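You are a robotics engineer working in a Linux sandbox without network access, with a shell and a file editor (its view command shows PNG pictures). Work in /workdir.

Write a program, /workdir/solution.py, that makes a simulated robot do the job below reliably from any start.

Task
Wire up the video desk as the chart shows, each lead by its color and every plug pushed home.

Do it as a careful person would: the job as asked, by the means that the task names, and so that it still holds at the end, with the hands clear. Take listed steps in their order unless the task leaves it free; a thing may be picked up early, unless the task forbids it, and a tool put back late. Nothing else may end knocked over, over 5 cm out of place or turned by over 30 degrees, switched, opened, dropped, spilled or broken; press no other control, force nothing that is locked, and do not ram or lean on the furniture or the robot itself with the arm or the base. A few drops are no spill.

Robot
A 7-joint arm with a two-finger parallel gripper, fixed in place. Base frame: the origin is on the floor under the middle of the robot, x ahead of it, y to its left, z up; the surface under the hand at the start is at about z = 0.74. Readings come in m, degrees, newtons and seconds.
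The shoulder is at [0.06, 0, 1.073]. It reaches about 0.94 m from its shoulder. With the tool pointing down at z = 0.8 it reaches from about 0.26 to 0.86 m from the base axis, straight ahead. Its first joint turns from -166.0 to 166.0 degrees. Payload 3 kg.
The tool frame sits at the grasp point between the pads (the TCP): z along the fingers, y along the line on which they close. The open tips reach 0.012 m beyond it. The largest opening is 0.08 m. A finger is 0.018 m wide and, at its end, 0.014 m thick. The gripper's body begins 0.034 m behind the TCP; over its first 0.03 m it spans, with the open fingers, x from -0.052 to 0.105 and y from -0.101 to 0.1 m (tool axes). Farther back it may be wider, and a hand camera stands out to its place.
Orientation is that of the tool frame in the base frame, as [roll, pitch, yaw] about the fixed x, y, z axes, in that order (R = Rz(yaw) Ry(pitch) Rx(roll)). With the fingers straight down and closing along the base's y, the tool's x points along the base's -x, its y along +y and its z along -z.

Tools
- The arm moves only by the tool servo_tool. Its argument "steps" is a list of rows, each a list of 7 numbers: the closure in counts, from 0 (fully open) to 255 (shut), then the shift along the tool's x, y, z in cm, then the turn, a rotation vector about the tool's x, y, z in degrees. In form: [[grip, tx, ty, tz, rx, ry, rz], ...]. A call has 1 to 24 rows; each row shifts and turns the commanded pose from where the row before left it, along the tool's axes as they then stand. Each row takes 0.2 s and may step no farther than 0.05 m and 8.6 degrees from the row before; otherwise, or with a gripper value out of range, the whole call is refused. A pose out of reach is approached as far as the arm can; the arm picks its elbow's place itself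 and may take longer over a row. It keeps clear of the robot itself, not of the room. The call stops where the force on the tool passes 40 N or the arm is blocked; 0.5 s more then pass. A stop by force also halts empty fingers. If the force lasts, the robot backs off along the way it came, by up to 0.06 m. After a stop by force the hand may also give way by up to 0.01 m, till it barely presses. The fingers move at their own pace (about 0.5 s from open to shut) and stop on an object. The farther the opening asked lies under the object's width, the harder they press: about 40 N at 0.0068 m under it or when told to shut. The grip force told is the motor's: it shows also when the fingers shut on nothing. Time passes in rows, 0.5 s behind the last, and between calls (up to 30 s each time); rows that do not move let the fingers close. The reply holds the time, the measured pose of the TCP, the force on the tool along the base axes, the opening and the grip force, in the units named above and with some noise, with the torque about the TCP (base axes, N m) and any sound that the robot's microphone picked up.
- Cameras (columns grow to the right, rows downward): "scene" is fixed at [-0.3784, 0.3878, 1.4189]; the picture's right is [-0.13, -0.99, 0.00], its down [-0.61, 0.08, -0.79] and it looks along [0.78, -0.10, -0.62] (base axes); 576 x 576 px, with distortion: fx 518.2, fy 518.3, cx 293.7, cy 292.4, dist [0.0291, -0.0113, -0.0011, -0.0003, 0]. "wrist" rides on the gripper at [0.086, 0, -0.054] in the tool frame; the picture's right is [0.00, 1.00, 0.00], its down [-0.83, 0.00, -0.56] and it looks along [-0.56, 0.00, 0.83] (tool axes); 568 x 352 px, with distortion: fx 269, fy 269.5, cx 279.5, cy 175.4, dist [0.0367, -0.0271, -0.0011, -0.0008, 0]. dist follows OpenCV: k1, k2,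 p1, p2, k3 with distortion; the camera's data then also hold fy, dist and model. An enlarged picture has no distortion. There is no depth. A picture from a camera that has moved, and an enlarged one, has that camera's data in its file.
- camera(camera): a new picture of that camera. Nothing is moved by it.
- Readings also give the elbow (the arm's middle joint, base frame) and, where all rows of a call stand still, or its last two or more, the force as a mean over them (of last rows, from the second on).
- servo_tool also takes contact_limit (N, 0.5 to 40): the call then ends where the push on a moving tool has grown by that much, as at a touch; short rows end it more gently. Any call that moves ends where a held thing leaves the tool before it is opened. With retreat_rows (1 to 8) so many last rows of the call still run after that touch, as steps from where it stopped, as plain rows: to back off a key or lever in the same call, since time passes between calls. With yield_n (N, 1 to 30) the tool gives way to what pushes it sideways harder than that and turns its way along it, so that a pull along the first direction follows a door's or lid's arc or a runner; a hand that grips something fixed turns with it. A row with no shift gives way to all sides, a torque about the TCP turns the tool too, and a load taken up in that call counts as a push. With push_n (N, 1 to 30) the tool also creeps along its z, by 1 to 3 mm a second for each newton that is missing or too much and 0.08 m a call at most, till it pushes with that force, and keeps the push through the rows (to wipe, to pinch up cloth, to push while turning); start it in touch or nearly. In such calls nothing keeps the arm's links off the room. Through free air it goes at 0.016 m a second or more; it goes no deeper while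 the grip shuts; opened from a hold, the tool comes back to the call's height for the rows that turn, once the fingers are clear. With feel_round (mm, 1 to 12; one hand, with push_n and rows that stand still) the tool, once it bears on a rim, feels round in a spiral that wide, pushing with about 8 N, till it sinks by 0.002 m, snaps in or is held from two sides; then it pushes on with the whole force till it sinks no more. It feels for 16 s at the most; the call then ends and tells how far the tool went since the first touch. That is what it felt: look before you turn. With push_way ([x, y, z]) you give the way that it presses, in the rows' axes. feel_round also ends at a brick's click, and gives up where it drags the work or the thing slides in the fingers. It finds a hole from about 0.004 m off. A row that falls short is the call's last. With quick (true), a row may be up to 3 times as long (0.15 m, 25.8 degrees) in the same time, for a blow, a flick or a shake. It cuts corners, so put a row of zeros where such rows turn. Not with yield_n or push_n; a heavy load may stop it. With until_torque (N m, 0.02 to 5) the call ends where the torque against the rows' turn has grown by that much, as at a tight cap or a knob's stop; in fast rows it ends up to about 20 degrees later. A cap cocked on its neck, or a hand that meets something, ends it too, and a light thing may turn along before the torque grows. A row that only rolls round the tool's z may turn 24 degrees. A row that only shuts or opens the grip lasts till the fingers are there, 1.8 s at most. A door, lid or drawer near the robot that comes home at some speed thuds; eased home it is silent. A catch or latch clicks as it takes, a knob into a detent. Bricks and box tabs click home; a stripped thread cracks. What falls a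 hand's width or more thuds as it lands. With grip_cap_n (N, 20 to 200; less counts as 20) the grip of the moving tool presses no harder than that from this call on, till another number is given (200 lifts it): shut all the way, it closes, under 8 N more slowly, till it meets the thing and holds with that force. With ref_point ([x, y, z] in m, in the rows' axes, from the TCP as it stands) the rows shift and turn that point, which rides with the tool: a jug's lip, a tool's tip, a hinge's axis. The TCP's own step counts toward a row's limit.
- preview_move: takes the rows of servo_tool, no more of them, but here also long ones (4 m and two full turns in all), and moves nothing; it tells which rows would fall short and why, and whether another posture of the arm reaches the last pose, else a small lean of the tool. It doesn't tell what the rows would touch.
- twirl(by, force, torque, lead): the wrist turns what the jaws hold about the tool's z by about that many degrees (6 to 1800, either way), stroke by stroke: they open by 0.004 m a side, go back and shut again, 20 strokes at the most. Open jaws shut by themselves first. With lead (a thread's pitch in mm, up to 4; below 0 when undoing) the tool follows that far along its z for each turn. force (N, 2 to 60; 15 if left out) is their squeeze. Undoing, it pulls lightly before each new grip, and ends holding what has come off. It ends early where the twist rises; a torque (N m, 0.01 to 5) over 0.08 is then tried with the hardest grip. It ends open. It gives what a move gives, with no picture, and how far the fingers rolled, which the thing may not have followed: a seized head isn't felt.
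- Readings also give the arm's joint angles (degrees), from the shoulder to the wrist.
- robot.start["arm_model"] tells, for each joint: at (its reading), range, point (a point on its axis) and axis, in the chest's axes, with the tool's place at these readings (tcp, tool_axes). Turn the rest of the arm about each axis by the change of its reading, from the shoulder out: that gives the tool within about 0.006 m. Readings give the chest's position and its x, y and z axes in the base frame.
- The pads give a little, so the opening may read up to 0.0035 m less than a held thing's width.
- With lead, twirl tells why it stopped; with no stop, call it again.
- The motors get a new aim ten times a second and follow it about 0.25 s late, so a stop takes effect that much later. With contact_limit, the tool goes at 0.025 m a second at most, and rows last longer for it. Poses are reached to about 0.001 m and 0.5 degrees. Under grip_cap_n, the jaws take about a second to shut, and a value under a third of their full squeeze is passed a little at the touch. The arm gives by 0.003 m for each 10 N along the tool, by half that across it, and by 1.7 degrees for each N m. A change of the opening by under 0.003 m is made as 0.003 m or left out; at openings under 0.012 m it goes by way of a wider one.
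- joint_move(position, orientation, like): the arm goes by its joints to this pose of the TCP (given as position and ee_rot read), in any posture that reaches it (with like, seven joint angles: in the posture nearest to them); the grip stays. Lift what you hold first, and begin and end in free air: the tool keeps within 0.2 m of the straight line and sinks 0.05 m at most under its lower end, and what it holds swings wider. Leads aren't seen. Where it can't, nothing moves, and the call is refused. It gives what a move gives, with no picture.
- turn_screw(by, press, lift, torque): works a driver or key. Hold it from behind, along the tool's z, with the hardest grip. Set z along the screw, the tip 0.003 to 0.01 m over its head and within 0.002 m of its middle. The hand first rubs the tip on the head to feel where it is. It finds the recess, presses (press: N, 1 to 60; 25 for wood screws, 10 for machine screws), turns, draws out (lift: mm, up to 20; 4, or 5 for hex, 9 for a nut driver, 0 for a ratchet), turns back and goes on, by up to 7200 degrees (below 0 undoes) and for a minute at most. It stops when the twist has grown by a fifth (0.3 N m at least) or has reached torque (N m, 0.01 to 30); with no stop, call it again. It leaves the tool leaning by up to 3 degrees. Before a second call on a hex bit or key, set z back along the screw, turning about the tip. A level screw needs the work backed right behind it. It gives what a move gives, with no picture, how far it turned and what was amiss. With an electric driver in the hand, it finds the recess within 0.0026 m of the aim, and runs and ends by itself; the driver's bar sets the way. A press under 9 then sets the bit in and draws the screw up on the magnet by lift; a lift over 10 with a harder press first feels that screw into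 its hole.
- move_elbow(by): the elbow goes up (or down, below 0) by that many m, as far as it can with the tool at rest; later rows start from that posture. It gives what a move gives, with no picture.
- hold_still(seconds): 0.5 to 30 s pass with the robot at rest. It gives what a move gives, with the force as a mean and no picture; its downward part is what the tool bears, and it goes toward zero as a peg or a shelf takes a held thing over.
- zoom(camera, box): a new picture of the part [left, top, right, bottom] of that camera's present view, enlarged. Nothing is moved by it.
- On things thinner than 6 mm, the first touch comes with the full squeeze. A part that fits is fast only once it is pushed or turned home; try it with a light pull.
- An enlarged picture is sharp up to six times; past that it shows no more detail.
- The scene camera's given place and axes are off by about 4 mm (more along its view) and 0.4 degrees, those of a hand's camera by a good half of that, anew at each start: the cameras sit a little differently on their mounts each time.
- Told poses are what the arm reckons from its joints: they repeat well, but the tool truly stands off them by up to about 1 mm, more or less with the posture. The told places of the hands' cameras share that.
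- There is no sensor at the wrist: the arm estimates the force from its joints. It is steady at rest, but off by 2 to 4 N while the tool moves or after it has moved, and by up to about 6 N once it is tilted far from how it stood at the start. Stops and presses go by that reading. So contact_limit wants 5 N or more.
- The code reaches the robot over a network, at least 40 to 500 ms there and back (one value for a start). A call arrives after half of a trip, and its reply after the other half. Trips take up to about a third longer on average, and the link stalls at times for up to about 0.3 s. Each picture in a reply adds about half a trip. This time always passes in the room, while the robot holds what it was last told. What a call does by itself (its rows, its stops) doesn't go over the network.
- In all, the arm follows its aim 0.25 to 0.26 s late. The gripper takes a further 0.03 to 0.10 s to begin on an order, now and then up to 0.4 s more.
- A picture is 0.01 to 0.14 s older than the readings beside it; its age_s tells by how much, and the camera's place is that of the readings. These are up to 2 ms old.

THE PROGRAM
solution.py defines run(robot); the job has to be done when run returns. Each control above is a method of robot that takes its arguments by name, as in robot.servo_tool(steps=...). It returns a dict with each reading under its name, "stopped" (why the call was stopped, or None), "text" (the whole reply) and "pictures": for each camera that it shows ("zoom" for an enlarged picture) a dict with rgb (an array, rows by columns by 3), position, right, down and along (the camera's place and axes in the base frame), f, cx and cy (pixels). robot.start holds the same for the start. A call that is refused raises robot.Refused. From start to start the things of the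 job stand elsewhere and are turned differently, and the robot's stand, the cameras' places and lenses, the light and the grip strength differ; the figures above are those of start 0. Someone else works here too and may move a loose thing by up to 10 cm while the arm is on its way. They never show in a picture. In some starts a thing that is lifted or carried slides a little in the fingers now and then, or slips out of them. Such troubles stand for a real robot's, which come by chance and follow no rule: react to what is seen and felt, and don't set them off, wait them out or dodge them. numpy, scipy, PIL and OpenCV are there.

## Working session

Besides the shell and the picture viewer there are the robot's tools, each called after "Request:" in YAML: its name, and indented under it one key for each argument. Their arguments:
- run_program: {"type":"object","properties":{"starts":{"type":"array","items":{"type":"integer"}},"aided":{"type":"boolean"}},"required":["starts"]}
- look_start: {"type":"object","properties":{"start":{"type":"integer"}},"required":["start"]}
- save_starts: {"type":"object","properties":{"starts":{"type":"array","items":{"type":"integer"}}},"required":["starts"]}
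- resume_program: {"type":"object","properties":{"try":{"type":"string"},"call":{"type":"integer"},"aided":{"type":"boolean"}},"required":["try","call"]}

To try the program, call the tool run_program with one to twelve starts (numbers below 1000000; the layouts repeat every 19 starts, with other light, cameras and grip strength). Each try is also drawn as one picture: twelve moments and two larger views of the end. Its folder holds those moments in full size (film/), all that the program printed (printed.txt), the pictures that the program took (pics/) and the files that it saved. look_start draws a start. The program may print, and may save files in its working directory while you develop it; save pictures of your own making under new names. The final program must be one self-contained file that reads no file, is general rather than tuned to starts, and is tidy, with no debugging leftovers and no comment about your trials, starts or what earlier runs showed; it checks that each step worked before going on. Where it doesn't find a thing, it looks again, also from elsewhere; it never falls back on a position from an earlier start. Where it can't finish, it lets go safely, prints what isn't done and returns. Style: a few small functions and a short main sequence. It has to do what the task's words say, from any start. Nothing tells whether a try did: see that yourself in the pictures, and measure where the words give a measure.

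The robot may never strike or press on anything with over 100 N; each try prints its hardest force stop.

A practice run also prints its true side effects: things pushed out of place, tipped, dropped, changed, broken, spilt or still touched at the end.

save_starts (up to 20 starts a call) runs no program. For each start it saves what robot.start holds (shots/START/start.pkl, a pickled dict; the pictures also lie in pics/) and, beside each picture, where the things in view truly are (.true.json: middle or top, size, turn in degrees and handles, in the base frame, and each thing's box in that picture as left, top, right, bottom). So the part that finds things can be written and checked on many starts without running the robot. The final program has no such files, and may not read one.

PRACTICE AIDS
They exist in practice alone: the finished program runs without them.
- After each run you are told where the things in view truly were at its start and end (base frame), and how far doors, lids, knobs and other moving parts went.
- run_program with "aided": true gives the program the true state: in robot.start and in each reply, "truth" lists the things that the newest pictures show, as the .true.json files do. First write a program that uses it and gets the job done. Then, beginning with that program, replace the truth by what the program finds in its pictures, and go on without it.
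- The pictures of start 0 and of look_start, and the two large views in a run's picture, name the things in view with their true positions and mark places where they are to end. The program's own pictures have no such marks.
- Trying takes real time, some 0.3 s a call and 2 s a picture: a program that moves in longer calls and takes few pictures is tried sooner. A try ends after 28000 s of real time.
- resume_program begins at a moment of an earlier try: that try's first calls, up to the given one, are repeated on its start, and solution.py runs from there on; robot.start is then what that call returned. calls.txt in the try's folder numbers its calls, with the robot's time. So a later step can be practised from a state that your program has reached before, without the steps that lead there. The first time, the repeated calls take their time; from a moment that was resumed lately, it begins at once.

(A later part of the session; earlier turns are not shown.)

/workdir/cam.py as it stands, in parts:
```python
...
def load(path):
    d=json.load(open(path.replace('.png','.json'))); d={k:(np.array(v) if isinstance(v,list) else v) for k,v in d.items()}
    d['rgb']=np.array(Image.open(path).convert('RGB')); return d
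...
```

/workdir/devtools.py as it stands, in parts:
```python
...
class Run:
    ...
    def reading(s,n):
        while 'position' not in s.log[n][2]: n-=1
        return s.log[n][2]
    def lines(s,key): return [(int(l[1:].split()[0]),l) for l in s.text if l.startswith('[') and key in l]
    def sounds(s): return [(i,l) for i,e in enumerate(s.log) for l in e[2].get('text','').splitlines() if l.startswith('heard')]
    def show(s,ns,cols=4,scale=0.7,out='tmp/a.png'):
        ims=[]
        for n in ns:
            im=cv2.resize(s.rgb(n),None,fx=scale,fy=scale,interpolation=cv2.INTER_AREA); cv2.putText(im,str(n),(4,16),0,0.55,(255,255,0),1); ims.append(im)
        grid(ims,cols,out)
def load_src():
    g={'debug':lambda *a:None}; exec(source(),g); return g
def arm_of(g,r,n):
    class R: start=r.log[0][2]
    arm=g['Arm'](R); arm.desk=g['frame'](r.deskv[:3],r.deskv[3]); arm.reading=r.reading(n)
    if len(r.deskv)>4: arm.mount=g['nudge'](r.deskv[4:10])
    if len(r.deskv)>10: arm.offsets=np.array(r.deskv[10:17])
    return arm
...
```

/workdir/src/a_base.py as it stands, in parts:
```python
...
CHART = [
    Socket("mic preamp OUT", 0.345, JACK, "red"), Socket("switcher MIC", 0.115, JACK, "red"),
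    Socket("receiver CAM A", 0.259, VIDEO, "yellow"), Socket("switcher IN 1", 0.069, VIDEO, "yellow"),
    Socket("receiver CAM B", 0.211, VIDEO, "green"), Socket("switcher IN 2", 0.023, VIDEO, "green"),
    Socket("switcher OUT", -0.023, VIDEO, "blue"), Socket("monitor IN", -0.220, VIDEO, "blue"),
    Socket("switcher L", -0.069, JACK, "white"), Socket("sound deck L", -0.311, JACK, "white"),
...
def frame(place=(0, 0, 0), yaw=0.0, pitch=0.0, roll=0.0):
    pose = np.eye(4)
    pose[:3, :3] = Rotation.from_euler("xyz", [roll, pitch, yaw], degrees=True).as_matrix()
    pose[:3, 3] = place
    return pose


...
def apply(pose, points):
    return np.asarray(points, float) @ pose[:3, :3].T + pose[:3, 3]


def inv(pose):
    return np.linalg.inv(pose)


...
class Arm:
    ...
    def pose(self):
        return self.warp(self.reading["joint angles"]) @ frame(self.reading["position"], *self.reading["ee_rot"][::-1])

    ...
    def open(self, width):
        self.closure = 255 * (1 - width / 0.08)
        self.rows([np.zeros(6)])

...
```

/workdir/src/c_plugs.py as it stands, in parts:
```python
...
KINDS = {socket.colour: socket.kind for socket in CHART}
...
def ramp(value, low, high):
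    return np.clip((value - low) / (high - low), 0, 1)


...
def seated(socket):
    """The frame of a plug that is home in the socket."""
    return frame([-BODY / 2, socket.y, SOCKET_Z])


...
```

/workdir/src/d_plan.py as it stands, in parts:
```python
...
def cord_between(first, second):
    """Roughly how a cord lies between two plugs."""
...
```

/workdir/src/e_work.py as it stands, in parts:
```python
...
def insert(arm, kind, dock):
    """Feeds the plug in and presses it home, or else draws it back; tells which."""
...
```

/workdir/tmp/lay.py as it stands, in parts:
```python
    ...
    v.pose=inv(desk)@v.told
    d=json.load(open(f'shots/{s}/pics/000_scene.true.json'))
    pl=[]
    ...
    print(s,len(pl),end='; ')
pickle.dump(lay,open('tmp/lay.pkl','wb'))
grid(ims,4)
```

View /workdir/tmp/a.png

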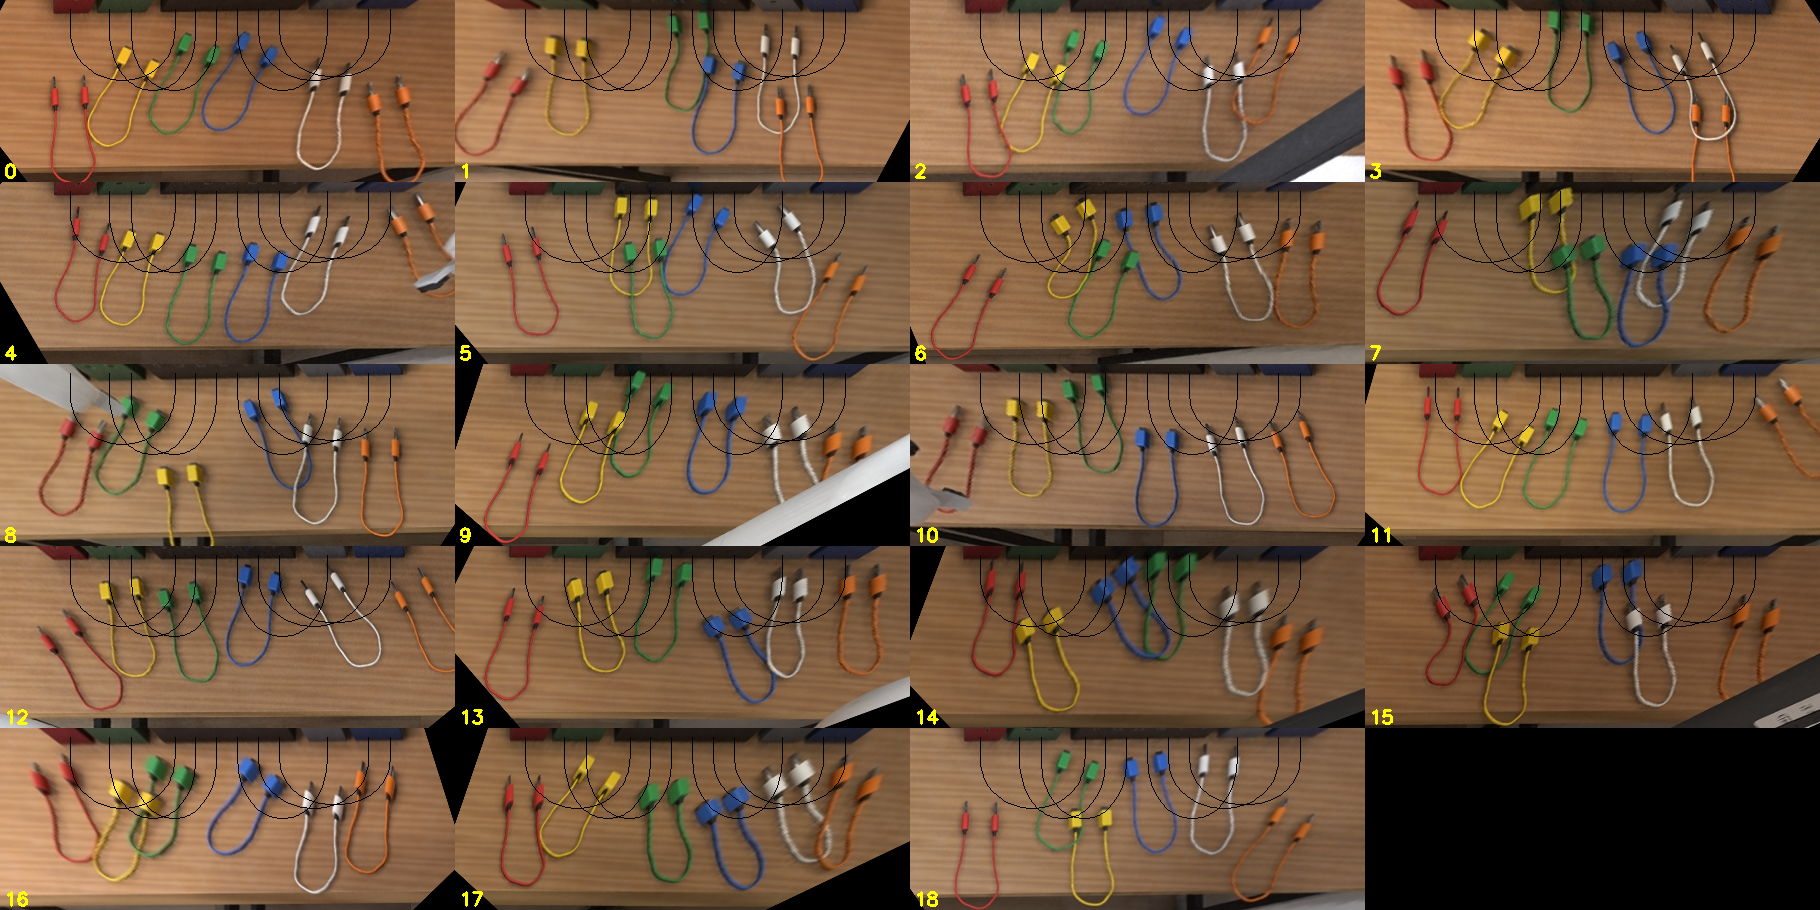

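```bash
cd /workdir; cat > tmp/mate.py <<'EOF'
import sys,re; sys.path.insert(0,'.')
from devtools import *
g=load_src(); CH={s.name:s for s in g['CHART']}
for d in sorted(glob.glob('runs/01[13]*')):
    r=Run(d); rounds=[]; cur={}
    for l in r.text:
        m=re.search(r'option (.*?) \[\s*(\S+)\s+(\S+?)\s*\] (-?\d+)',l)
        if m: cur[m[1]]=(float(m[2]),float(m[3]),int(m[4]))
        if 'MOVE' in l: rounds.append((l.split('MOVE ')[1],cur)); cur={}
    for (name,a),(_,b) in zip(rounds,rounds[1:]):
        if name in a and name not in b:
            mate=[n for n in a if n!=name and CH[n].colour==CH[name].colour]
            if mate and mate[0] in b:
                p,q,q2=a[name],a[mate[0]],b[mate[0]]; s=CH[name]
                out=np.sign(p[1]-q[1])
                print(d[5:],f'{name:15s} first moves dx {-0.0175-p[0]:.3f} outward {out*(s.y-p[1]):+.3f} | span {np.hypot(q[0]+0.0175,q[1]-s.y):.3f} -> {np.hypot(q2[0]+0.0175,q2[1]-s.y):.3f} mate dx {q2[0]-q[0]:+.3f} toward {out*(q2[1]-q[1]):+.3f} turn {out*((q2[2]-q[2]+180)%360-180):+.0f}')
EOF
python3 tmp/mate.py
```

```text
011_start0 switcher OUT    first moves dx 0.057 outward -0.002 | span 0.104 -> 0.108 mate dx -0.003 toward -0.002 turn +24
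011_start0 receiver CAM A  first moves dx 0.084 outward +0.023 | span 0.140 -> 0.140 mate dx +0.000 toward +0.000 turn +0
011_start0 switcher IN 2   first moves dx 0.084 outward +0.021 | span 0.099 -> 0.096 mate dx +0.002 toward +0.003 turn -24
011_start0 sound deck R    first moves dx 0.177 outward -0.013 | span 0.200 -> 0.181 mate dx +0.026 toward -0.016 turn -32
011_start0 mic preamp OUT  first moves dx 0.170 outward -0.041 | span 0.169 -> 0.124 mate dx +0.075 toward -0.058 turn -32
011_start0 sound deck L    first moves dx 0.148 outward +0.066 | span 0.191 -> 0.190 mate dx +0.002 toward -0.000 turn -0
011_start5 mic preamp OUT  first moves dx 0.130 outward -0.045 | span 0.070 -> 0.059 mate dx +0.022 toward -0.010 turn +0
011_start5 switcher L      first moves dx 0.085 outward +0.115 | span 0.191 -> 0.180 mate dx -0.014 toward +0.022 turn -56
013_start0 switcher OUT    first moves dx 0.056 outward -0.002 | span 0.104 -> 0.108 mate dx -0.003 toward -0.002 turn +24
013_start0 receiver CAM A  first moves dx 0.084 outward +0.023 | span 0.140 -> 0.140 mate dx +0.000 toward +0.000 turn +0
013_start0 switcher IN 2   first moves dx 0.084 outward +0.021 | span 0.099 -> 0.097 mate dx +0.002 toward +0.001 turn -24
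013_start0 mic preamp OUT  first moves dx 0.170 outward -0.041 | span 0.170 -> 0.122 mate dx +0.078 toward -0.058 turn -32
013_start0 sound deck R    first moves dx 0.176 outward -0.012 | span 0.198 -> 0.181 mate dx +0.024 toward -0.018 turn -32
013_start1 receiver CAM A  first moves dx 0.065 outward -0.010 | span 0.090 -> 0.089 mate dx +0.001 toward +0.000 turn +0
013_start1 mic preamp OUT  first moves dx 0.118 outward -0.055 | span 0.152 -> 0.087 mate dx +0.092 toward -0.062 turn +16
013_start1 switcher IN 2   first moves dx 0.008 outward -0.078 | span 0.020 -> 0.041 mate dx -0.026 toward -0.015 turn +32
013_start1 switcher OUT    first moves dx 0.102 outward +0.044 | span 0.160 -> 0.158 mate dx +0.004 toward -0.001 turn -24
013_start1 sound deck R    first moves dx 0.189 outward +0.073 | span 0.239 -> 0.234 mate dx +0.004 toward +0.003 turn -64
013_start1 sound deck L    first moves dx 0.060 outward +0.059 | span 0.137 -> 0.135 mate dx +0.000 toward +0.002 turn -16
013_start5 mic preamp OUT  first moves dx 0.118 outward -0.043 | span 0.105 -> 0.065 mate dx +0.059 toward -0.027 turn -16
013_start5 sound deck R    first moves dx 0.186 outward -0.018 | span 0.164 -> 0.120 mate dx +0.073 toward -0.043 turn -48
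013_start5 sound deck L    first moves dx 0.044 outward +0.079 | span 0.156 -> 0.155 mate dx +0.003 toward -0.001 turn -8
013_start5 monitor IN      first moves dx 0.040 outward +0.140 | span 0.199 -> 0.166 mate dx -0.043 toward +0.041 turn -48
013_start5 receiver CAM B  first moves dx 0.117 outward +0.090 | span 0.189 -> 0.189 mate dx +0.001 toward +0.000 turn +0
013_start9 switcher OUT    first moves dx 0.054 outward +0.026 | span 0.112 -> 0.112 mate dx +0.000 toward +0.000 turn +0
013_start9 receiver CAM A  first moves dx 0.077 outward +0.045 | span 0.147 -> 0.146 mate dx +0.001 toward +0.000 turn +0
013_start9 sound deck R    first moves dx 0.150 outward -0.034 | span 0.147 -> 0.119 mate dx +0.055 toward -0.048 turn -32
013_start9 mic preamp OUT  first moves dx 0.167 outward -0.034 | span 0.193 -> 0.185 mate dx +0.010 toward -0.010 turn +8
013_start9 switcher L      first moves dx 0.124 outward +0.124 | span 0.214 -> 0.193 mate dx +0.002 toward +0.023 turn -56
013_start9 receiver CAM B  first moves dx 0.011 outward +0.103 | span 0.166 -> 0.163 mate dx +0.002 toward +0.002 turn +0
```

```bash
cd /workdir; cat > tmp/dp.py <<'EOF'
import sys; sys.path.insert(0,'.')
from devtools import *
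from functools import cache
g=load_src(); globals().update({k:v for k,v in g.items() if k not in('grid','debug')})
lay=pickle.load(open('tmp/lay.pkl','rb'))
def cover(cord,plug):
    u,v=abs((cord-plug[:2,3])@plug[:2,:2]).T
    near=np.exp(-(np.maximum(u-0.008,0)/0.018)**2-(np.maximum(v-0.02,0)/0.018)**2)
    return near
for s in range(19):
    desk,pl=lay[s]
    d=json.load(open(f'shots/{s}/pics/000_scene.true.json'))
    t=[t for t in d['things'] if t['name']=='orange lead'][0]
    C=apply(inv(desk),t['corners']); C=C[np.argsort(-C[:,0])]
    a,b=C[:2]; h=(a+b-C[2]-C[3]); yaw=np.degrees(np.arctan2(h[1],h[0]))
    pl=pl+[('orange',frame(p,yaw)@frame([0.027,0,0])) for p in (a,b)]
    loose={}
    for c in KINDS:
        P=sorted([p for k,p in pl if k==c],key=lambda p:-p[1,3])
        for so,p in zip([x for x in CHART if x.colour==c],P): loose[so]=p
    leads=list(zip(CHART[::2],CHART[1::2]))
    @cache
    def cord(lead,ins):
        ends=[seated(x) if i else loose[x] for x,i in zip(lead,ins)]
        c=cord_between(*ends)
        w=np.zeros(len(c))
        parts=[c]; ws=[]
        L=np.append(0,np.cumsum(np.linalg.norm(np.diff(c,axis=0),axis=1)))
        air=np.maximum(ins[0]*ramp(L,0.09,0.04),ins[1]*ramp(L[-1]-L,0.09,0.04))
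        pts=np.vstack([c]+[[[x,e.y] for x in(-0.01,-0.025)] for e,i in zip(lead,ins) if i]); w=np.append(4+6*air,[10]*(2*sum(ins)))
        return pts,w,np.append(L,[0 if ins[0] else L[-1]]*(2*sum(ins)))
    @cache
    def hind(so,lead,ins):
        if not any(ins): return 0
        pts,w,L=cord(lead,ins)
        if so in lead: w=w*((L if ins[0] else L.max()-L)<0.2)
        return (w*cover(pts,loose[so])).max()
    def cost(so,served): return sum(hind(so,l,(l[0] in served,l[1] in served)) for l in leads)
    @cache
    def least(served):
        return min(((cost(so,served)+least(served|{so})[0],CHART.index(so)) for so in CHART if so not in served),default=(0,None))
    sv=frozenset(); out=[]
    while len(sv)<12:
        so=CHART[least(sv)[1]]; c=cost(so,sv); out.append(so.colour[:2]+str(CHART.index(so)%2)+(f'({c:.1f})' if c>0.3 else '')); sv|={so}
    print(s,round(least(frozenset())[0],1),' '.join(out))
EOF
time python3 tmp/dp.py
```

```text
0 8.6 ye0 wh1 bl1 bl0 gr0 gr1 ye1(4.6) re1 re0 wh0(4.0) or0 or1
1 2.5 ye1 ye0 gr0 re1 re0 gr1 bl0 or1 wh0 bl1(0.6) wh1(1.8) or0
2 13.4 ye0 bl1 bl0 gr1 wh0(1.6) or0 or1 ye1(4.0) gr0 re1 re0 wh1(7.8)
3 5.9 ye0 gr0 gr1 ye1(4.7) bl0 wh0 wh1 bl1(1.1) or0 re1 re0 or1
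4 6.8 ye1 re1(0.5) ye0 re0 gr0(4.1) gr1 bl0 wh0 wh1 bl1(2.2) or0 or1
5 7.2 gr0 wh1 bl1 bl0 gr1 ye0 ye1(0.7) re1 re0 wh0(6.5) or0 or1
6 5.6 wh0 or0 wh1 bl1(1.6) bl0 ye0 gr0(4.0) ye1 gr1 re1 re0 or1
7 4.9 gr0 ye0 ye1 re1 gr1 re0 bl0 wh0 or0 wh1 or1 bl1(4.8)
8 3.1 wh1 bl0 gr1 gr0 re1 re0 ye0 wh0(2.6) bl1(0.4) ye1 or0 or1
9 1.9 ye0 gr0 gr1 bl0 ye1 re1 re0 wh0 wh1 bl1(1.4) or0 or1
10 3.9 wh1 wh0 bl1(2.5) or0(1.3) bl0 or1 gr1 ye1 ye0 gr0 re1 re0
11 3.6 ye0 gr0 ye1(0.3) gr1(0.8) re1(1.9) re0 wh1 bl1 bl0 wh0(0.5) or0 or1
12 6.4 bl0 wh0 wh1 bl1(6.0) gr1 ye1 ye0 gr0(0.3) re1 re0 or0 or1
13 7.4 ye0 gr0 gr1 ye1(3.1) re1 re0 bl0 wh0 wh1 bl1(4.0) or0 or1
14 12.5 gr0 wh0 wh1 bl1 bl0(2.6) ye1 re1(0.5) ye0(3.5) re0 gr1(5.9) or0 or1
15 7.8 wh1 bl1 bl0 ye1 gr1 re1 gr0 ye0(3.0) wh0(3.1) re0 or0(1.6) or1
16 9.9 ye0 bl1 bl0 gr1 ye1(4.0) gr0 re1 re0 wh0(4.0) or0 wh1(1.2) or1(0.7)
17 10.6 ye0 gr0 gr1 ye1(4.1) re1 re0 bl0 wh0 wh1 bl1(4.0) or0(2.5) or1
18 4.1 ye0 wh1 bl1 bl0 gr1 gr0 ye1(4.0) re1 re0 wh0 or0 or1
real	0m3.868s
user	0m3.746s
sys	0m0.149s
```

```bash
cd /workdir; sed -n '/^\[420 /,/^\[484 /p' runs/013_start1/debug.txt | cut -c1-150 | head -50; python3 -c "
from devtools import *
r=Run('013_start1'); ns=[n for n in r.file if 420<n<560]; print(ns); 
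h=[n for n,l in r.lines('] hold')]; hv=[n for n,l in r.lines('] hover')]
r.show([n for n in hv if 190<n<200 or 345<n<545][:6]+[h[0]]+[n for n in h if 420<n<500][:5],cols=3,scale=0.9)
"
```

```text
[420 733.1]   option receiver CAM B [-0.027  0.012] 16 6.67 False 8.83
[420 733.1]   option switcher IN 2 [-0.075  0.011] -16 0.2 True 0.69
[420 733.1] MOVE switcher IN 2
[422 738.5] hover [-0.0778  0.012   0.0075] [  0.1  -0.  -20.4] 0.73
[422 738.5] grasp 0.0 [-0.004  0.     0.008] [-180.   14. -180.] 0.033 [-0.008  0.003] 0 True
[427 747.1] closed 0.0201 [0.4, -0.7, -2.1] [-0.0001 -0.0003  0.0005]
[432 754.3]   share 0.38 9
[434 756.8]   share 0.38 9
[436 760.0]   share 0.71 9
[436 760.0] hold [ 0.7  0.3 -0.2] [ 0.1  2.  -0.1] 0.0201
[440 769.4] probe [-0.0088 -0.0003 -0.0025] True 0
[441 771.6] press [-0.0294  0.0223  0.0421] [-35.   -0.4   9. ] 0 True
[442 772.6] press [-0.0294  0.0223  0.0418] [-6.8  1.2  0.8] 0 False
[445 778.2]   share 0.72 9
[445 778.2] hold [0.3 0.2 0.1] [ 0.1 -0.7 -0. ] 0.0201
[449 787.7] probe [-0.0067 -0.0006  0.    ] True 0
[450 789.8] press [-0.0285  0.0224  0.0435] [-27.9  -1.1   4.3] 0 True
[451 791.1] press [-0.0277  0.0223  0.0433] [-37.3   0.1   6.7] 0 True
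[452 792.1] press [-0.0275  0.0223  0.0434] [-6.8  0.3  1.7] 0 False
[455 797.6]   share 0.72 9
[455 797.6] hold [ 0.3 -0.1 -0.5] [ 0.1 -0.6 -0. ] 0.0201
[459 807.5] probe [-0.0066 -0.0011  0.0003] True 0
[460 809.4] press [-0.0294  0.0218  0.0467] [-33.7   0.1   7.2] 0 True
[461 810.6] press [-0.0291  0.0213  0.0453] [-4.9 -0.7 -1.3] 0 False
[464 816.1]   share 0.76 9
[464 816.1] hold [-0.2  0.2  0.2] [ 0.1 -0.2 -0. ] 0.0201
[468 825.6] probe [-0.0057  0.0008  0.0004] True 0
[469 827.4] press [-0.0268  0.0231  0.0427] [-22.6   0.5   2.3] 0 True
[470 828.7] press [-0.026   0.0227  0.0427] [-31.1   0.5   3.8] 0 True
[471 830.0] press [-0.026   0.0225  0.0428] [-8.   0.1 -0.2] 0 False
[475 839.8] TROUBLE the plug does not go in
[484 852.7]   option receiver CAM B [-0.033  0.036] 40 5.55 False 7.68
[422, 432, 434, 436, 445, 455, 464, 480, 482, 484, 486, 496, 505, 514, 522, 537, 539, 541, 543, 556, 558]
```

View /workdir/tmp/a.png

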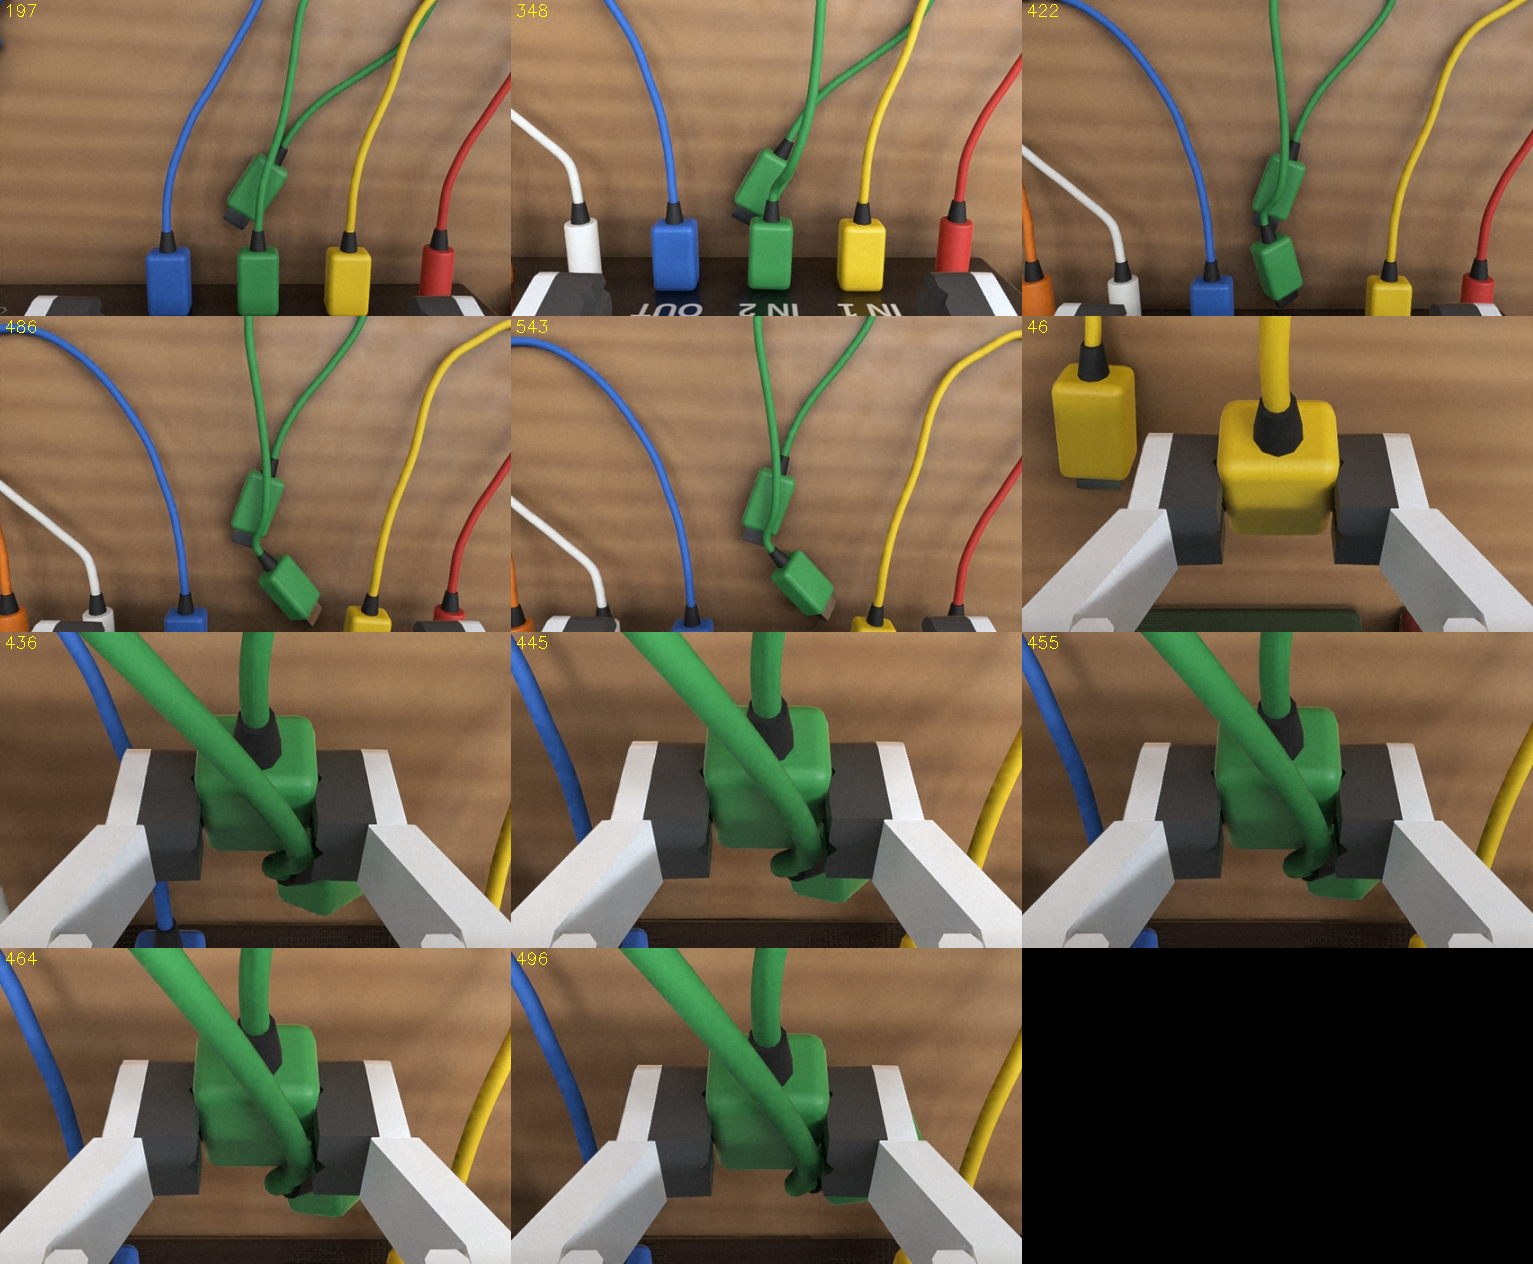

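```bash
cd /workdir; cat > tmp/dp2.py <<'EOF'
import sys; sys.path.insert(0,'.')
from devtools import *
g=load_src(); globals().update({k:v for k,v in g.items() if k not in('grid','debug')})
lay=pickle.load(open('tmp/lay.pkl','rb'))
MATE={a:b for a in CHART for b in CHART if a!=b and a.colour==b.colour}
def laid(so,end):
    c=cord_between(seated(so),end)
    return np.vstack([[[-0.02,so.y]],c,[end[:2,3]]])
def cover(cord,places):
    d=np.linalg.norm(cord-np.array(places)[...,None,:2],axis=-1)
    return (ramp(d,0.048,0.025)*(5+5*ramp(cord[:,0],-0.12,-0.08))).max(-1)
def burdens(so,loose):
    m=MATE[so]; cord=laid(so,loose.get(m,seated(m)))
    return {o:cover(cord[:22] if o==m else cord,p[:2,3]) for o,p in loose.items() if o!=so}
ims=[]
for s in range(19):
    desk,pl=lay[s]
    d=json.load(open(f'shots/{s}/pics/000_scene.true.json'))
    t=[t for t in d['things'] if t['name']=='orange lead'][0]
    C=apply(inv(desk),t['corners']); C=C[np.argsort(-C[:,0])]
    a,b=C[:2]; h=(a+b-C[2]-C[3]); yaw=np.degrees(np.arctan2(h[1],h[0]))
    pl=pl+[('orange',frame(p,yaw)@frame([0.027,0,0])) for p in (a,b)]
    loose={}
    for c in KINDS:
        P=sorted([p for k,p in pl if k==c],key=lambda p:-p[1,3])
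        for so,p in zip([x for x in CHART if x.colour==c],P): loose[so]=p
    out=[]; fails=Counter(); tot=0
    name=lambda so:so.colour[:2]+str(CHART.index(so)%2)
    while loose and len(out)<25:
        B={so:burdens(so,loose) for so in loose}
        moves=[(sum(b.values()),so,None,0) for so,b in B.items()]
        for v,p in loose.items():
            after=[sum(b.values())-b[v] for so,b in B.items() if so!=v and b[v]>1]
            if not after: continue
            Q=np.array([p[:2,3]+[x,y] for x in np.arange(-0.1,0.101,0.01) for y in np.arange(-0.1,0.101,0.01)]); Q=Q[(Q[:,0]<-0.065)&(Q[:,0]>-0.25)]
            fut=np.max([cover(laid(a,seated(MATE[a])),Q) for a in CHART if a.colour!=v.colour]+[cover(laid(MATE[v],seated(v))[:22],Q)],axis=0)
            now=np.max([cover(np.vstack([laid(o,q)[-25:] if MATE[o] not in loose else cord_between(q,loose[MATE[o]]),q[:2,3]]),Q) for o,q in loose.items() if o.colour!=v.colour]+[0*fut],axis=0)*0.5
            if MATE[v] in loose: now=now+cover(loose[MATE[v]][None,:2,3],Q)
            cost=fut+now+8*np.linalg.norm(Q-p[:2,3],axis=1); k=cost.argmin()
            moves.append((1.2+cost[k]+min(after)+fails[v],v,Q[k],fut[k]))
        c,so,Q,f=min(moves,key=lambda m:m[0])
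        if Q is None: out.append(name(so)+(f'({c:.1f})' if c>0.5 else '')); del loose[so]; tot+=c
        else:
            out.append(f'[{name(so)} {np.round(100*(Q-loose[so][:2,3])).astype(int)} {f:.1f}]'); loose[so]=frame([*Q,0]); fails[so]+=1
    print(s,len(out)-12,round(tot,1),' '.join(out))
EOF
time python3 tmp/dp2.py
```

```text
0 4 0.5 ye0 bl0 gr1 or1 [re1 [0 0] 0.0] [or0 [0 0] 0.0] [wh0 [-5 -1] 0.0] bl1 wh0 wh1 or0 [gr0 [1 7] 0.0] ye1 gr0 re1 re0
1 2 0.0 ye0 ye1 re1 re0 or1 [bl1 [-6  0] 0.0] or0 wh1 [bl0 [-7 10] 0.0] gr0 gr1 bl0 wh0 bl1
2 4 0.0 ye0 bl0 [re1 [-2  1] 0.0] [gr1 [-2 -6] 0.0] ye1 gr0 re1 re0 gr1 [bl1 [-3 -7] 0.0] wh0 or0 [or1 [-2 -1] 0.0] wh1 bl1 or1
3 7 1.3 ye0 or1 [re1 [-1  1] 0.0] [gr1 [-5  3] 0.0] bl0 [wh0 [-7 -7] 0.0] bl1 or0(1.3) wh0 wh1 [ye1 [-10   0] 0.0] re1 re0 [ye1 [0 0] 0.0] [ye1 [0 0] 0.0] [gr0 [-10  -6] 1.5] ye1 gr0 gr1
4 4 0.0 re0 gr1 bl0 wh1 [or0 [-2 -3] 0.0] [bl1 [-5  5] 0.0] wh0 bl1 or0 or1 [re1 [-7  3] 0.0] ye0 [gr0 [-6 -4] 0.0] ye1 re1 gr0
5 2 0.0 gr0 bl0 gr1 ye0 ye1 re1 re0 [or0 [ 2 -4] 0.0] wh1 [wh0 [-10  -1] 0.0] bl1 wh0 or0 or1
6 3 2.2 or1 wh0(1.1) or0 wh1(1.1) [re1 [0 0] 0.0] [ye0 [0 8] 0.0] gr0 ye0 [bl0 [-5 -6] 0.0] ye1 re1 re0 bl1 gr1 bl0
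7 1 0.4 gr0 ye0 ye1 re1 re0 gr1 bl0 or1 wh0 [bl1 [-4  0] 0.0] or0 wh1 bl1
8 2 0.0 re0 ye1 gr0 gr1 re1 ye0 [or0 [-2  0] 0.0] [bl0 [0 4] 0.0] wh0 bl0 bl1 wh1 or0 or1
9 0 0.2 ye0 gr0 gr1 ye1 re1 re0 bl0 wh0 bl1 wh1 or0 or1
10 2 0.0 ye0 bl0 gr1 ye1 gr0 re1 re0 or1 [or0 [-4 -1] 0.0] [bl1 [-6  3] 0.0] wh0 wh1 bl1 or0
11 1 1.2 bl0 wh1 bl1 wh0 or0 or1 gr1(1.1) [gr0 [3 8] 0.0] ye1 re1 re0 ye0 gr0
12 2 0.0 ye0 gr1 ye1 gr0 re1 re0 bl0 wh1 [or0 [-1 -1] 0.0] [wh0 [3 2] 0.0] bl1 wh0 or0 or1
13 4 5.4 ye0 wh1 [re1 [-2  3] 0.0] [or0 [-4 -3] 0.0] [gr1 [-5  3] 0.0] bl0 re1(1.9) re0 [bl1 [-8  4] 0.0] wh0 bl1 or0 or1 gr0(3.6) ye1 gr1
14 4 0.0 [or0 [ 0 -1] 0.0] [ye0 [-3 -3] 0.0] re0 [wh0 [-8  0] 0.0] bl1 gr1 [ye1 [-8 -4] 0.0] gr0 bl0 ye1 wh0 wh1 or0 or1 re1 ye0
15 3 0.8 ye1 [or0 [-4 -1] 0.0] wh1 [ye0 [-6 -5] 0.0] re0 gr0 gr1 re1 ye0 [bl1 [-3 -8] 0.0] bl0 wh0 bl1 or0 or1
16 4 0.1 ye0 bl0 [re1 [-4  2] 0.0] [wh1 [-5  2] 0.0] or1 [gr1 [-1 -8] 0.0] ye1 gr0 re1 re0 gr1 [wh0 [7 0] 0.1] bl1 wh0 or0 wh1
17 4 0.0 ye0 gr1 bl0 [re1 [-4  2] 0.0] [or0 [-7 -2] 0.0] wh1 [gr0 [-4 -7] 0.0] ye1 re1 re0 gr0 [bl1 [-8 -2] 0.0] wh0 bl1 or0 or1
18 3 1.2 ye0 gr0 [re1 [0 0] 0.0] [or0 [-1 -1] 0.0] wh1(1.2) bl1 bl0 wh0 or0 or1 [ye1 [-3 -2] 0.0] gr1 re1 re0 ye1
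real	0m30.048s
user	0m29.685s
sys	0m0.168s
```

```bash
cd /workdir; python3 -c "
from devtools import *
r=Run('013_start0'); g=load_src()
for n in range(519,545):
    e=r.log[n]
    if e[0]=='servo_tool':
        a=arm_of(g,r,n); print(n,len(e[1]['steps']),np.round(a.pose[:3,3],3),e[2]['position'],e[2]['joint angles'],e[2]['stopped'],[l for l in e[2]['text'].splitlines() if 'short' in l or 'reach' in l])
    else: print(n,e[0])
print(r.log[535][2]['text'])
"
```

```text
519 1 [-0.034  0.069  0.045] [0.4326, 0.4314, 0.7854] [75.9, 34.6, -19.2, 126.6, 55.4, 7.2, -38.2] None []
520 3 [-0.029  0.069  0.11 ] [0.4358, 0.4343, 0.8502] [85.6, 26.6, -31.2, 130.3, 44.0, 13.4, -28.0] None []
521 1 [-0.029  0.069  0.11 ] [0.4359, 0.4343, 0.8501] [85.5, 26.7, -31.2, 130.2, 44.1, 13.4, -28.0] None []
522 11 [-0.2    0.351  0.219] [0.1159, 0.5132, 0.9592] [133.8, 8.2, -51.2, 128.9, 11.7, 50.6, 30.2] None []
523 zoom
524 10 [-0.199  0.05   0.218] [0.3294, 0.3014, 0.9586] [110.0, -25.4, -62.9, 148.4, -27.9, 52.6, 24.2] None []
525 zoom
526 10 [-0.198 -0.25   0.219] [0.5424, 0.0891, 0.9596] [105.6, -29.1, -91.6, 131.8, -37.6, 58.5, -6.9] None []
527 zoom
528 1 [-0.198 -0.25   0.219] [0.5422, 0.0891, 0.9597] [105.5, -29.0, -91.5, 131.9, -37.6, 58.5, -6.9] None []
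529 2 [-0.198 -0.25   0.219] [0.5422, 0.0891, 0.9597] [105.5, -29.0, -91.5, 131.9, -37.6, 58.5, -6.9] None []
530 1 [-0.198 -0.25   0.219] [0.5422, 0.0891, 0.9597] [105.5, -29.0, -91.5, 131.9, -37.6, 58.5, -6.9] None []
531 5 [-0.129 -0.349  0.22 ] [0.6611, 0.0679, 0.9603] [144.2, -43.1, -120.5, 93.3, -44.0, 88.7, -11.0] None []
532 zoom
533 10 [-0.131 -0.049  0.219] [0.4473, 0.2787, 0.9591] [146.2, -30.5, -103.4, 120.8, -30.0, 78.6, 14.9] None []
534 zoom
535 10 [-0.13   0.151  0.22 ] [0.307, 0.421, 0.9606] [163.9, -57.0, -92.2, 117.2, -43.9, 88.1, 48.6] None ['out of reach, approached as far as the arm can: row 7 (row 7: joint 1 at its end (1 is at the shoulder); short by 0.033 m and 0.0 degrees)']
536 4 [-0.13  0.15  0.22] [0.3071, 0.4207, 0.9605] [163.9, -56.9, -92.3, 117.2, -43.8, 88.1, 48.5] None ['out of reach, approached as far as the arm can: row 1 (row 1: joint 1 at its end (1 is at the shoulder); short by 0.032 m and 0.0 degrees)']
537 4 [-0.13   0.152  0.22 ] [0.3062, 0.4219, 0.9606] [163.7, -57.0, -92.1, 117.5, -44.0, 87.6, 48.6] None ['out of reach, approached as far as the arm can: row 1 (row 1: joint 1 at its end (1 is at the shoulder); short by 0.033 m and 0.0 degrees)']
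538 1 [-0.13   0.152  0.22 ] [0.3062, 0.422, 0.9606] [163.7, -57.0, -92.1, 117.5, -44.0, 87.6, 48.6] None []
539 2 [-0.13   0.152  0.22 ] [0.3062, 0.422, 0.9606] [163.7, -57.0, -92.1, 117.5, -44.0, 87.6, 48.6] None []
540 1 [-0.13   0.152  0.22 ] [0.3062, 0.422, 0.9606] [163.7, -57.0, -92.1, 117.5, -44.0, 87.6, 48.6] None []
541 6 [-0.13   0.153  0.22 ] [0.3055, 0.4231, 0.9608] [163.8, -56.9, -92.2, 117.4, -43.8, 87.4, 49.1] None ['out of reach, approached as far as the arm can: row 1 (row 1: joint 1 at its end (1 is at the shoulder); short by 0.029 m and 1.0 degrees)']
542 6 [-0.13   0.155  0.221] [0.3039, 0.4236, 0.9616] [163.6, -56.7, -91.8, 117.9, -44.1, 86.9, 49.3] None ['out of reach, approached as far as the arm can: row 1 (row 1: joint 1 at its end (1 is at the shoulder); short by 0.028 m and 1.0 degrees)']
543 6 [-0.13   0.156  0.221] [0.3033, 0.4248, 0.9612] [164.0, -56.8, -92.1, 117.6, -43.9, 87.0, 49.4] None ['out of reach, approached as far as the arm can: row 1 (row 1: joint 1 at its end (1 is at the shoulder); short by 0.028 m and 1.0 degrees)']
544 1 [-0.13   0.156  0.221] [0.3033, 0.4248, 0.9612] [164.0, -56.8, -92.1, 117.7, -43.9, 87.0, 49.4] None []
t: 881.3
position: [0.307, 0.421, 0.9606]
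ee_rot: [-179.9, -21.9, -135.2]
contact_force: [-0.5, -1.4, -0.2]
torque: [0.17, -0.19, 0.0]
opening: 0.0799
grip_force: 0.0
joint angles: [163.9, -57.0, -92.2, 117.2, -43.9, 88.1, 48.6]
elbow: [0.3389, 0.0051, 1.2431]
out of reach, approached as far as the arm can: row 7 (row 7: joint 1 at its end (1 is at the shoulder); short by 0.033 m and 0.0 degrees)
joints allow a turn about the tool's z of: [70.0, -260.0]
chest position: [-0.0, 0.0001, 1.073]
chest axes: [[1.0, 0.0, 0.0], [0.0, 1.0, 0.0], [0.0, 0.0, 1.0]]
stops so far: 2, the hardest at 43 N
```

```bash
cd /workdir; python3 -c "
from devtools import *
for d in sorted(glob.glob('runs/013*')):
    r=Run(d); print(d,[int(r.reading(n)['joint angles'][2]) for n,l in r.lines('MOVE')]); print('   survey',[int(r.reading(n)['joint angles'][2]) for n in r.file if 3<n<28], [r.reading(n)['elbow'][2] for n,l in r.lines('MOVE')][::3])
    print('  probes',[l.split('probe ')[1] for n,l in r.lines('] probe')][:12])
"
```

```text
runs/013_start0 [28, 43, 15, 24, 32, 25, 47, 33, 62, 29, 30, 47, 37, 10, 52, 17, 16, 22, 6, -55, -91]
   survey [8, 0, -22, -11, -8, 38, 7, 5, -37, -13, -2, 16] [1.369, 1.357, 1.365, 1.3879, 1.353, 1.315, 1.357]
  probes ['[-0.0023 -0.0001 -0.0006] False 0', '[-0.0017  0.0001 -0.0004] False 0', '[-0.0024  0.0002 -0.0001] False 0', '[-0.0026  0.0001 -0.0007] False 0', '[-0.0192  0.0002 -0.0005] False 0', '[-0.0188 -0.0002 -0.0006] False 0', '[-0.0183 -0.0001  0.0003] False 0', '[-0.0032  0.0002 -0.0022] False 0', '[-0.0021 -0.0004 -0.0013] False 0', '[-0.0184  0.0001 -0.0006] False 0', '[-0.0183  0.0004 -0.0004] False 0', '[-0.0025 -0.0001 -0.0015] False 0']
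runs/013_start1 [10, -15, -14, -11, -9, -16, 10, -25, 9, 9, 16, 22, 34, 7, 5, -4, -22, -11, -15, -23, -37, -42, -50, -3, 0, 3]
   survey [1, -4, -33, -18, -9, 20, -4, -4, -21, -19, -7, 7] [1.373, 1.3129, 1.3722, 1.387, 1.3869, 1.313, 1.3131, 1.298, 1.3729]
  probes ['[-0.0033 -0.     -0.0004] False 0', '[-0.0028  0.0005 -0.0004] False 0', '[-0.0192  0.0004 -0.0005] False 0', '[-0.0184  0.0005  0.0003] False 0', '[-0.0018  0.0001 -0.0005] False 0', '[-0.0032  0.0001 -0.0005] False 0', '[-0.0174 -0.     -0.0005] False 0', '[-0.0188  0.0001  0.0002] False 0', '[-0.0192 -0.0002  0.    ] False 0', '[-0.0191  0.0001  0.0001] False 0', '[-0.0022  0.0002 -0.0004] False 0', '[-0.0088 -0.0003 -0.0025] True 0']
runs/013_start5 [23, 3, 3, 2, 23, 25, 26, 31, 32, 7, 5, 6, 6, 21, 4, 32, 10, 8, 36, 15, 12, 42, 21, 19, 48, 27]
   survey [17, 8, -15, 0, 5, 30, 14, 11, -10, 0, 8, 22] [1.3439, 1.265, 1.343, 1.2639, 1.3067, 1.3669, 1.366, 1.3661, 1.363]
  probes ['[-0.0185  0.0004 -0.0002] False 0', '[-0.019   0.     -0.0006] False 0', '[-0.0025  0.0002 -0.    ] False 0', '[-0.0189  0.0002  0.    ] False 0', '[-0.0189 -0.      0.0001] False 0', '[-0.0193 -0.0002 -0.    ] False 0', '[-0.0028  0.0003 -0.0006] False 0', '[-0.0029  0.0001 -0.0004] False 0', '[-0.0024  0.0007 -0.0007] False 0', '[-0.0022 -0.     -0.0006] False 0', '[-0.0188  0.0002  0.    ] False 0']
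runs/013_start9 [-20, -15, -36, 3, -21, 6, 10, 9, 21, -11, 16, 31, -25, -37, 10, -28, 6, -35, -8, -39, 6, -30, 4, -38, -10, -42]
   survey [-24, -24, -64, -60, -39, -23, -41, -33, -19, -48, -34, -23] [1.3952, 1.3962, 1.3948, 1.355, 1.3539, 1.3069, 1.3893, 1.307, 1.3891]
  probes ['[-0.0027 -0.0004 -0.0006] False 0', '[-0.0018 -0.0002 -0.    ] False 0', '[-0.0193 -0.0001  0.0002] False 0', '[-0.0193 -0.0002  0.0004] False 0', '[-0.019  -0.0003  0.0004] False 0', '[-0.0026 -0.0004 -0.0003] False 0', '[-0.0194 -0.0006  0.0001] False 0', '[-0.0188 -0.0001  0.0004] False 0', '[-0.0034  0.0002 -0.0008] False 0', '[-0.0023 -0.0004 -0.0004] False 0', '[-0.0025 -0.     -0.0009] False 0', '[-0.0193 -0.0004  0.0004] False 0']
```

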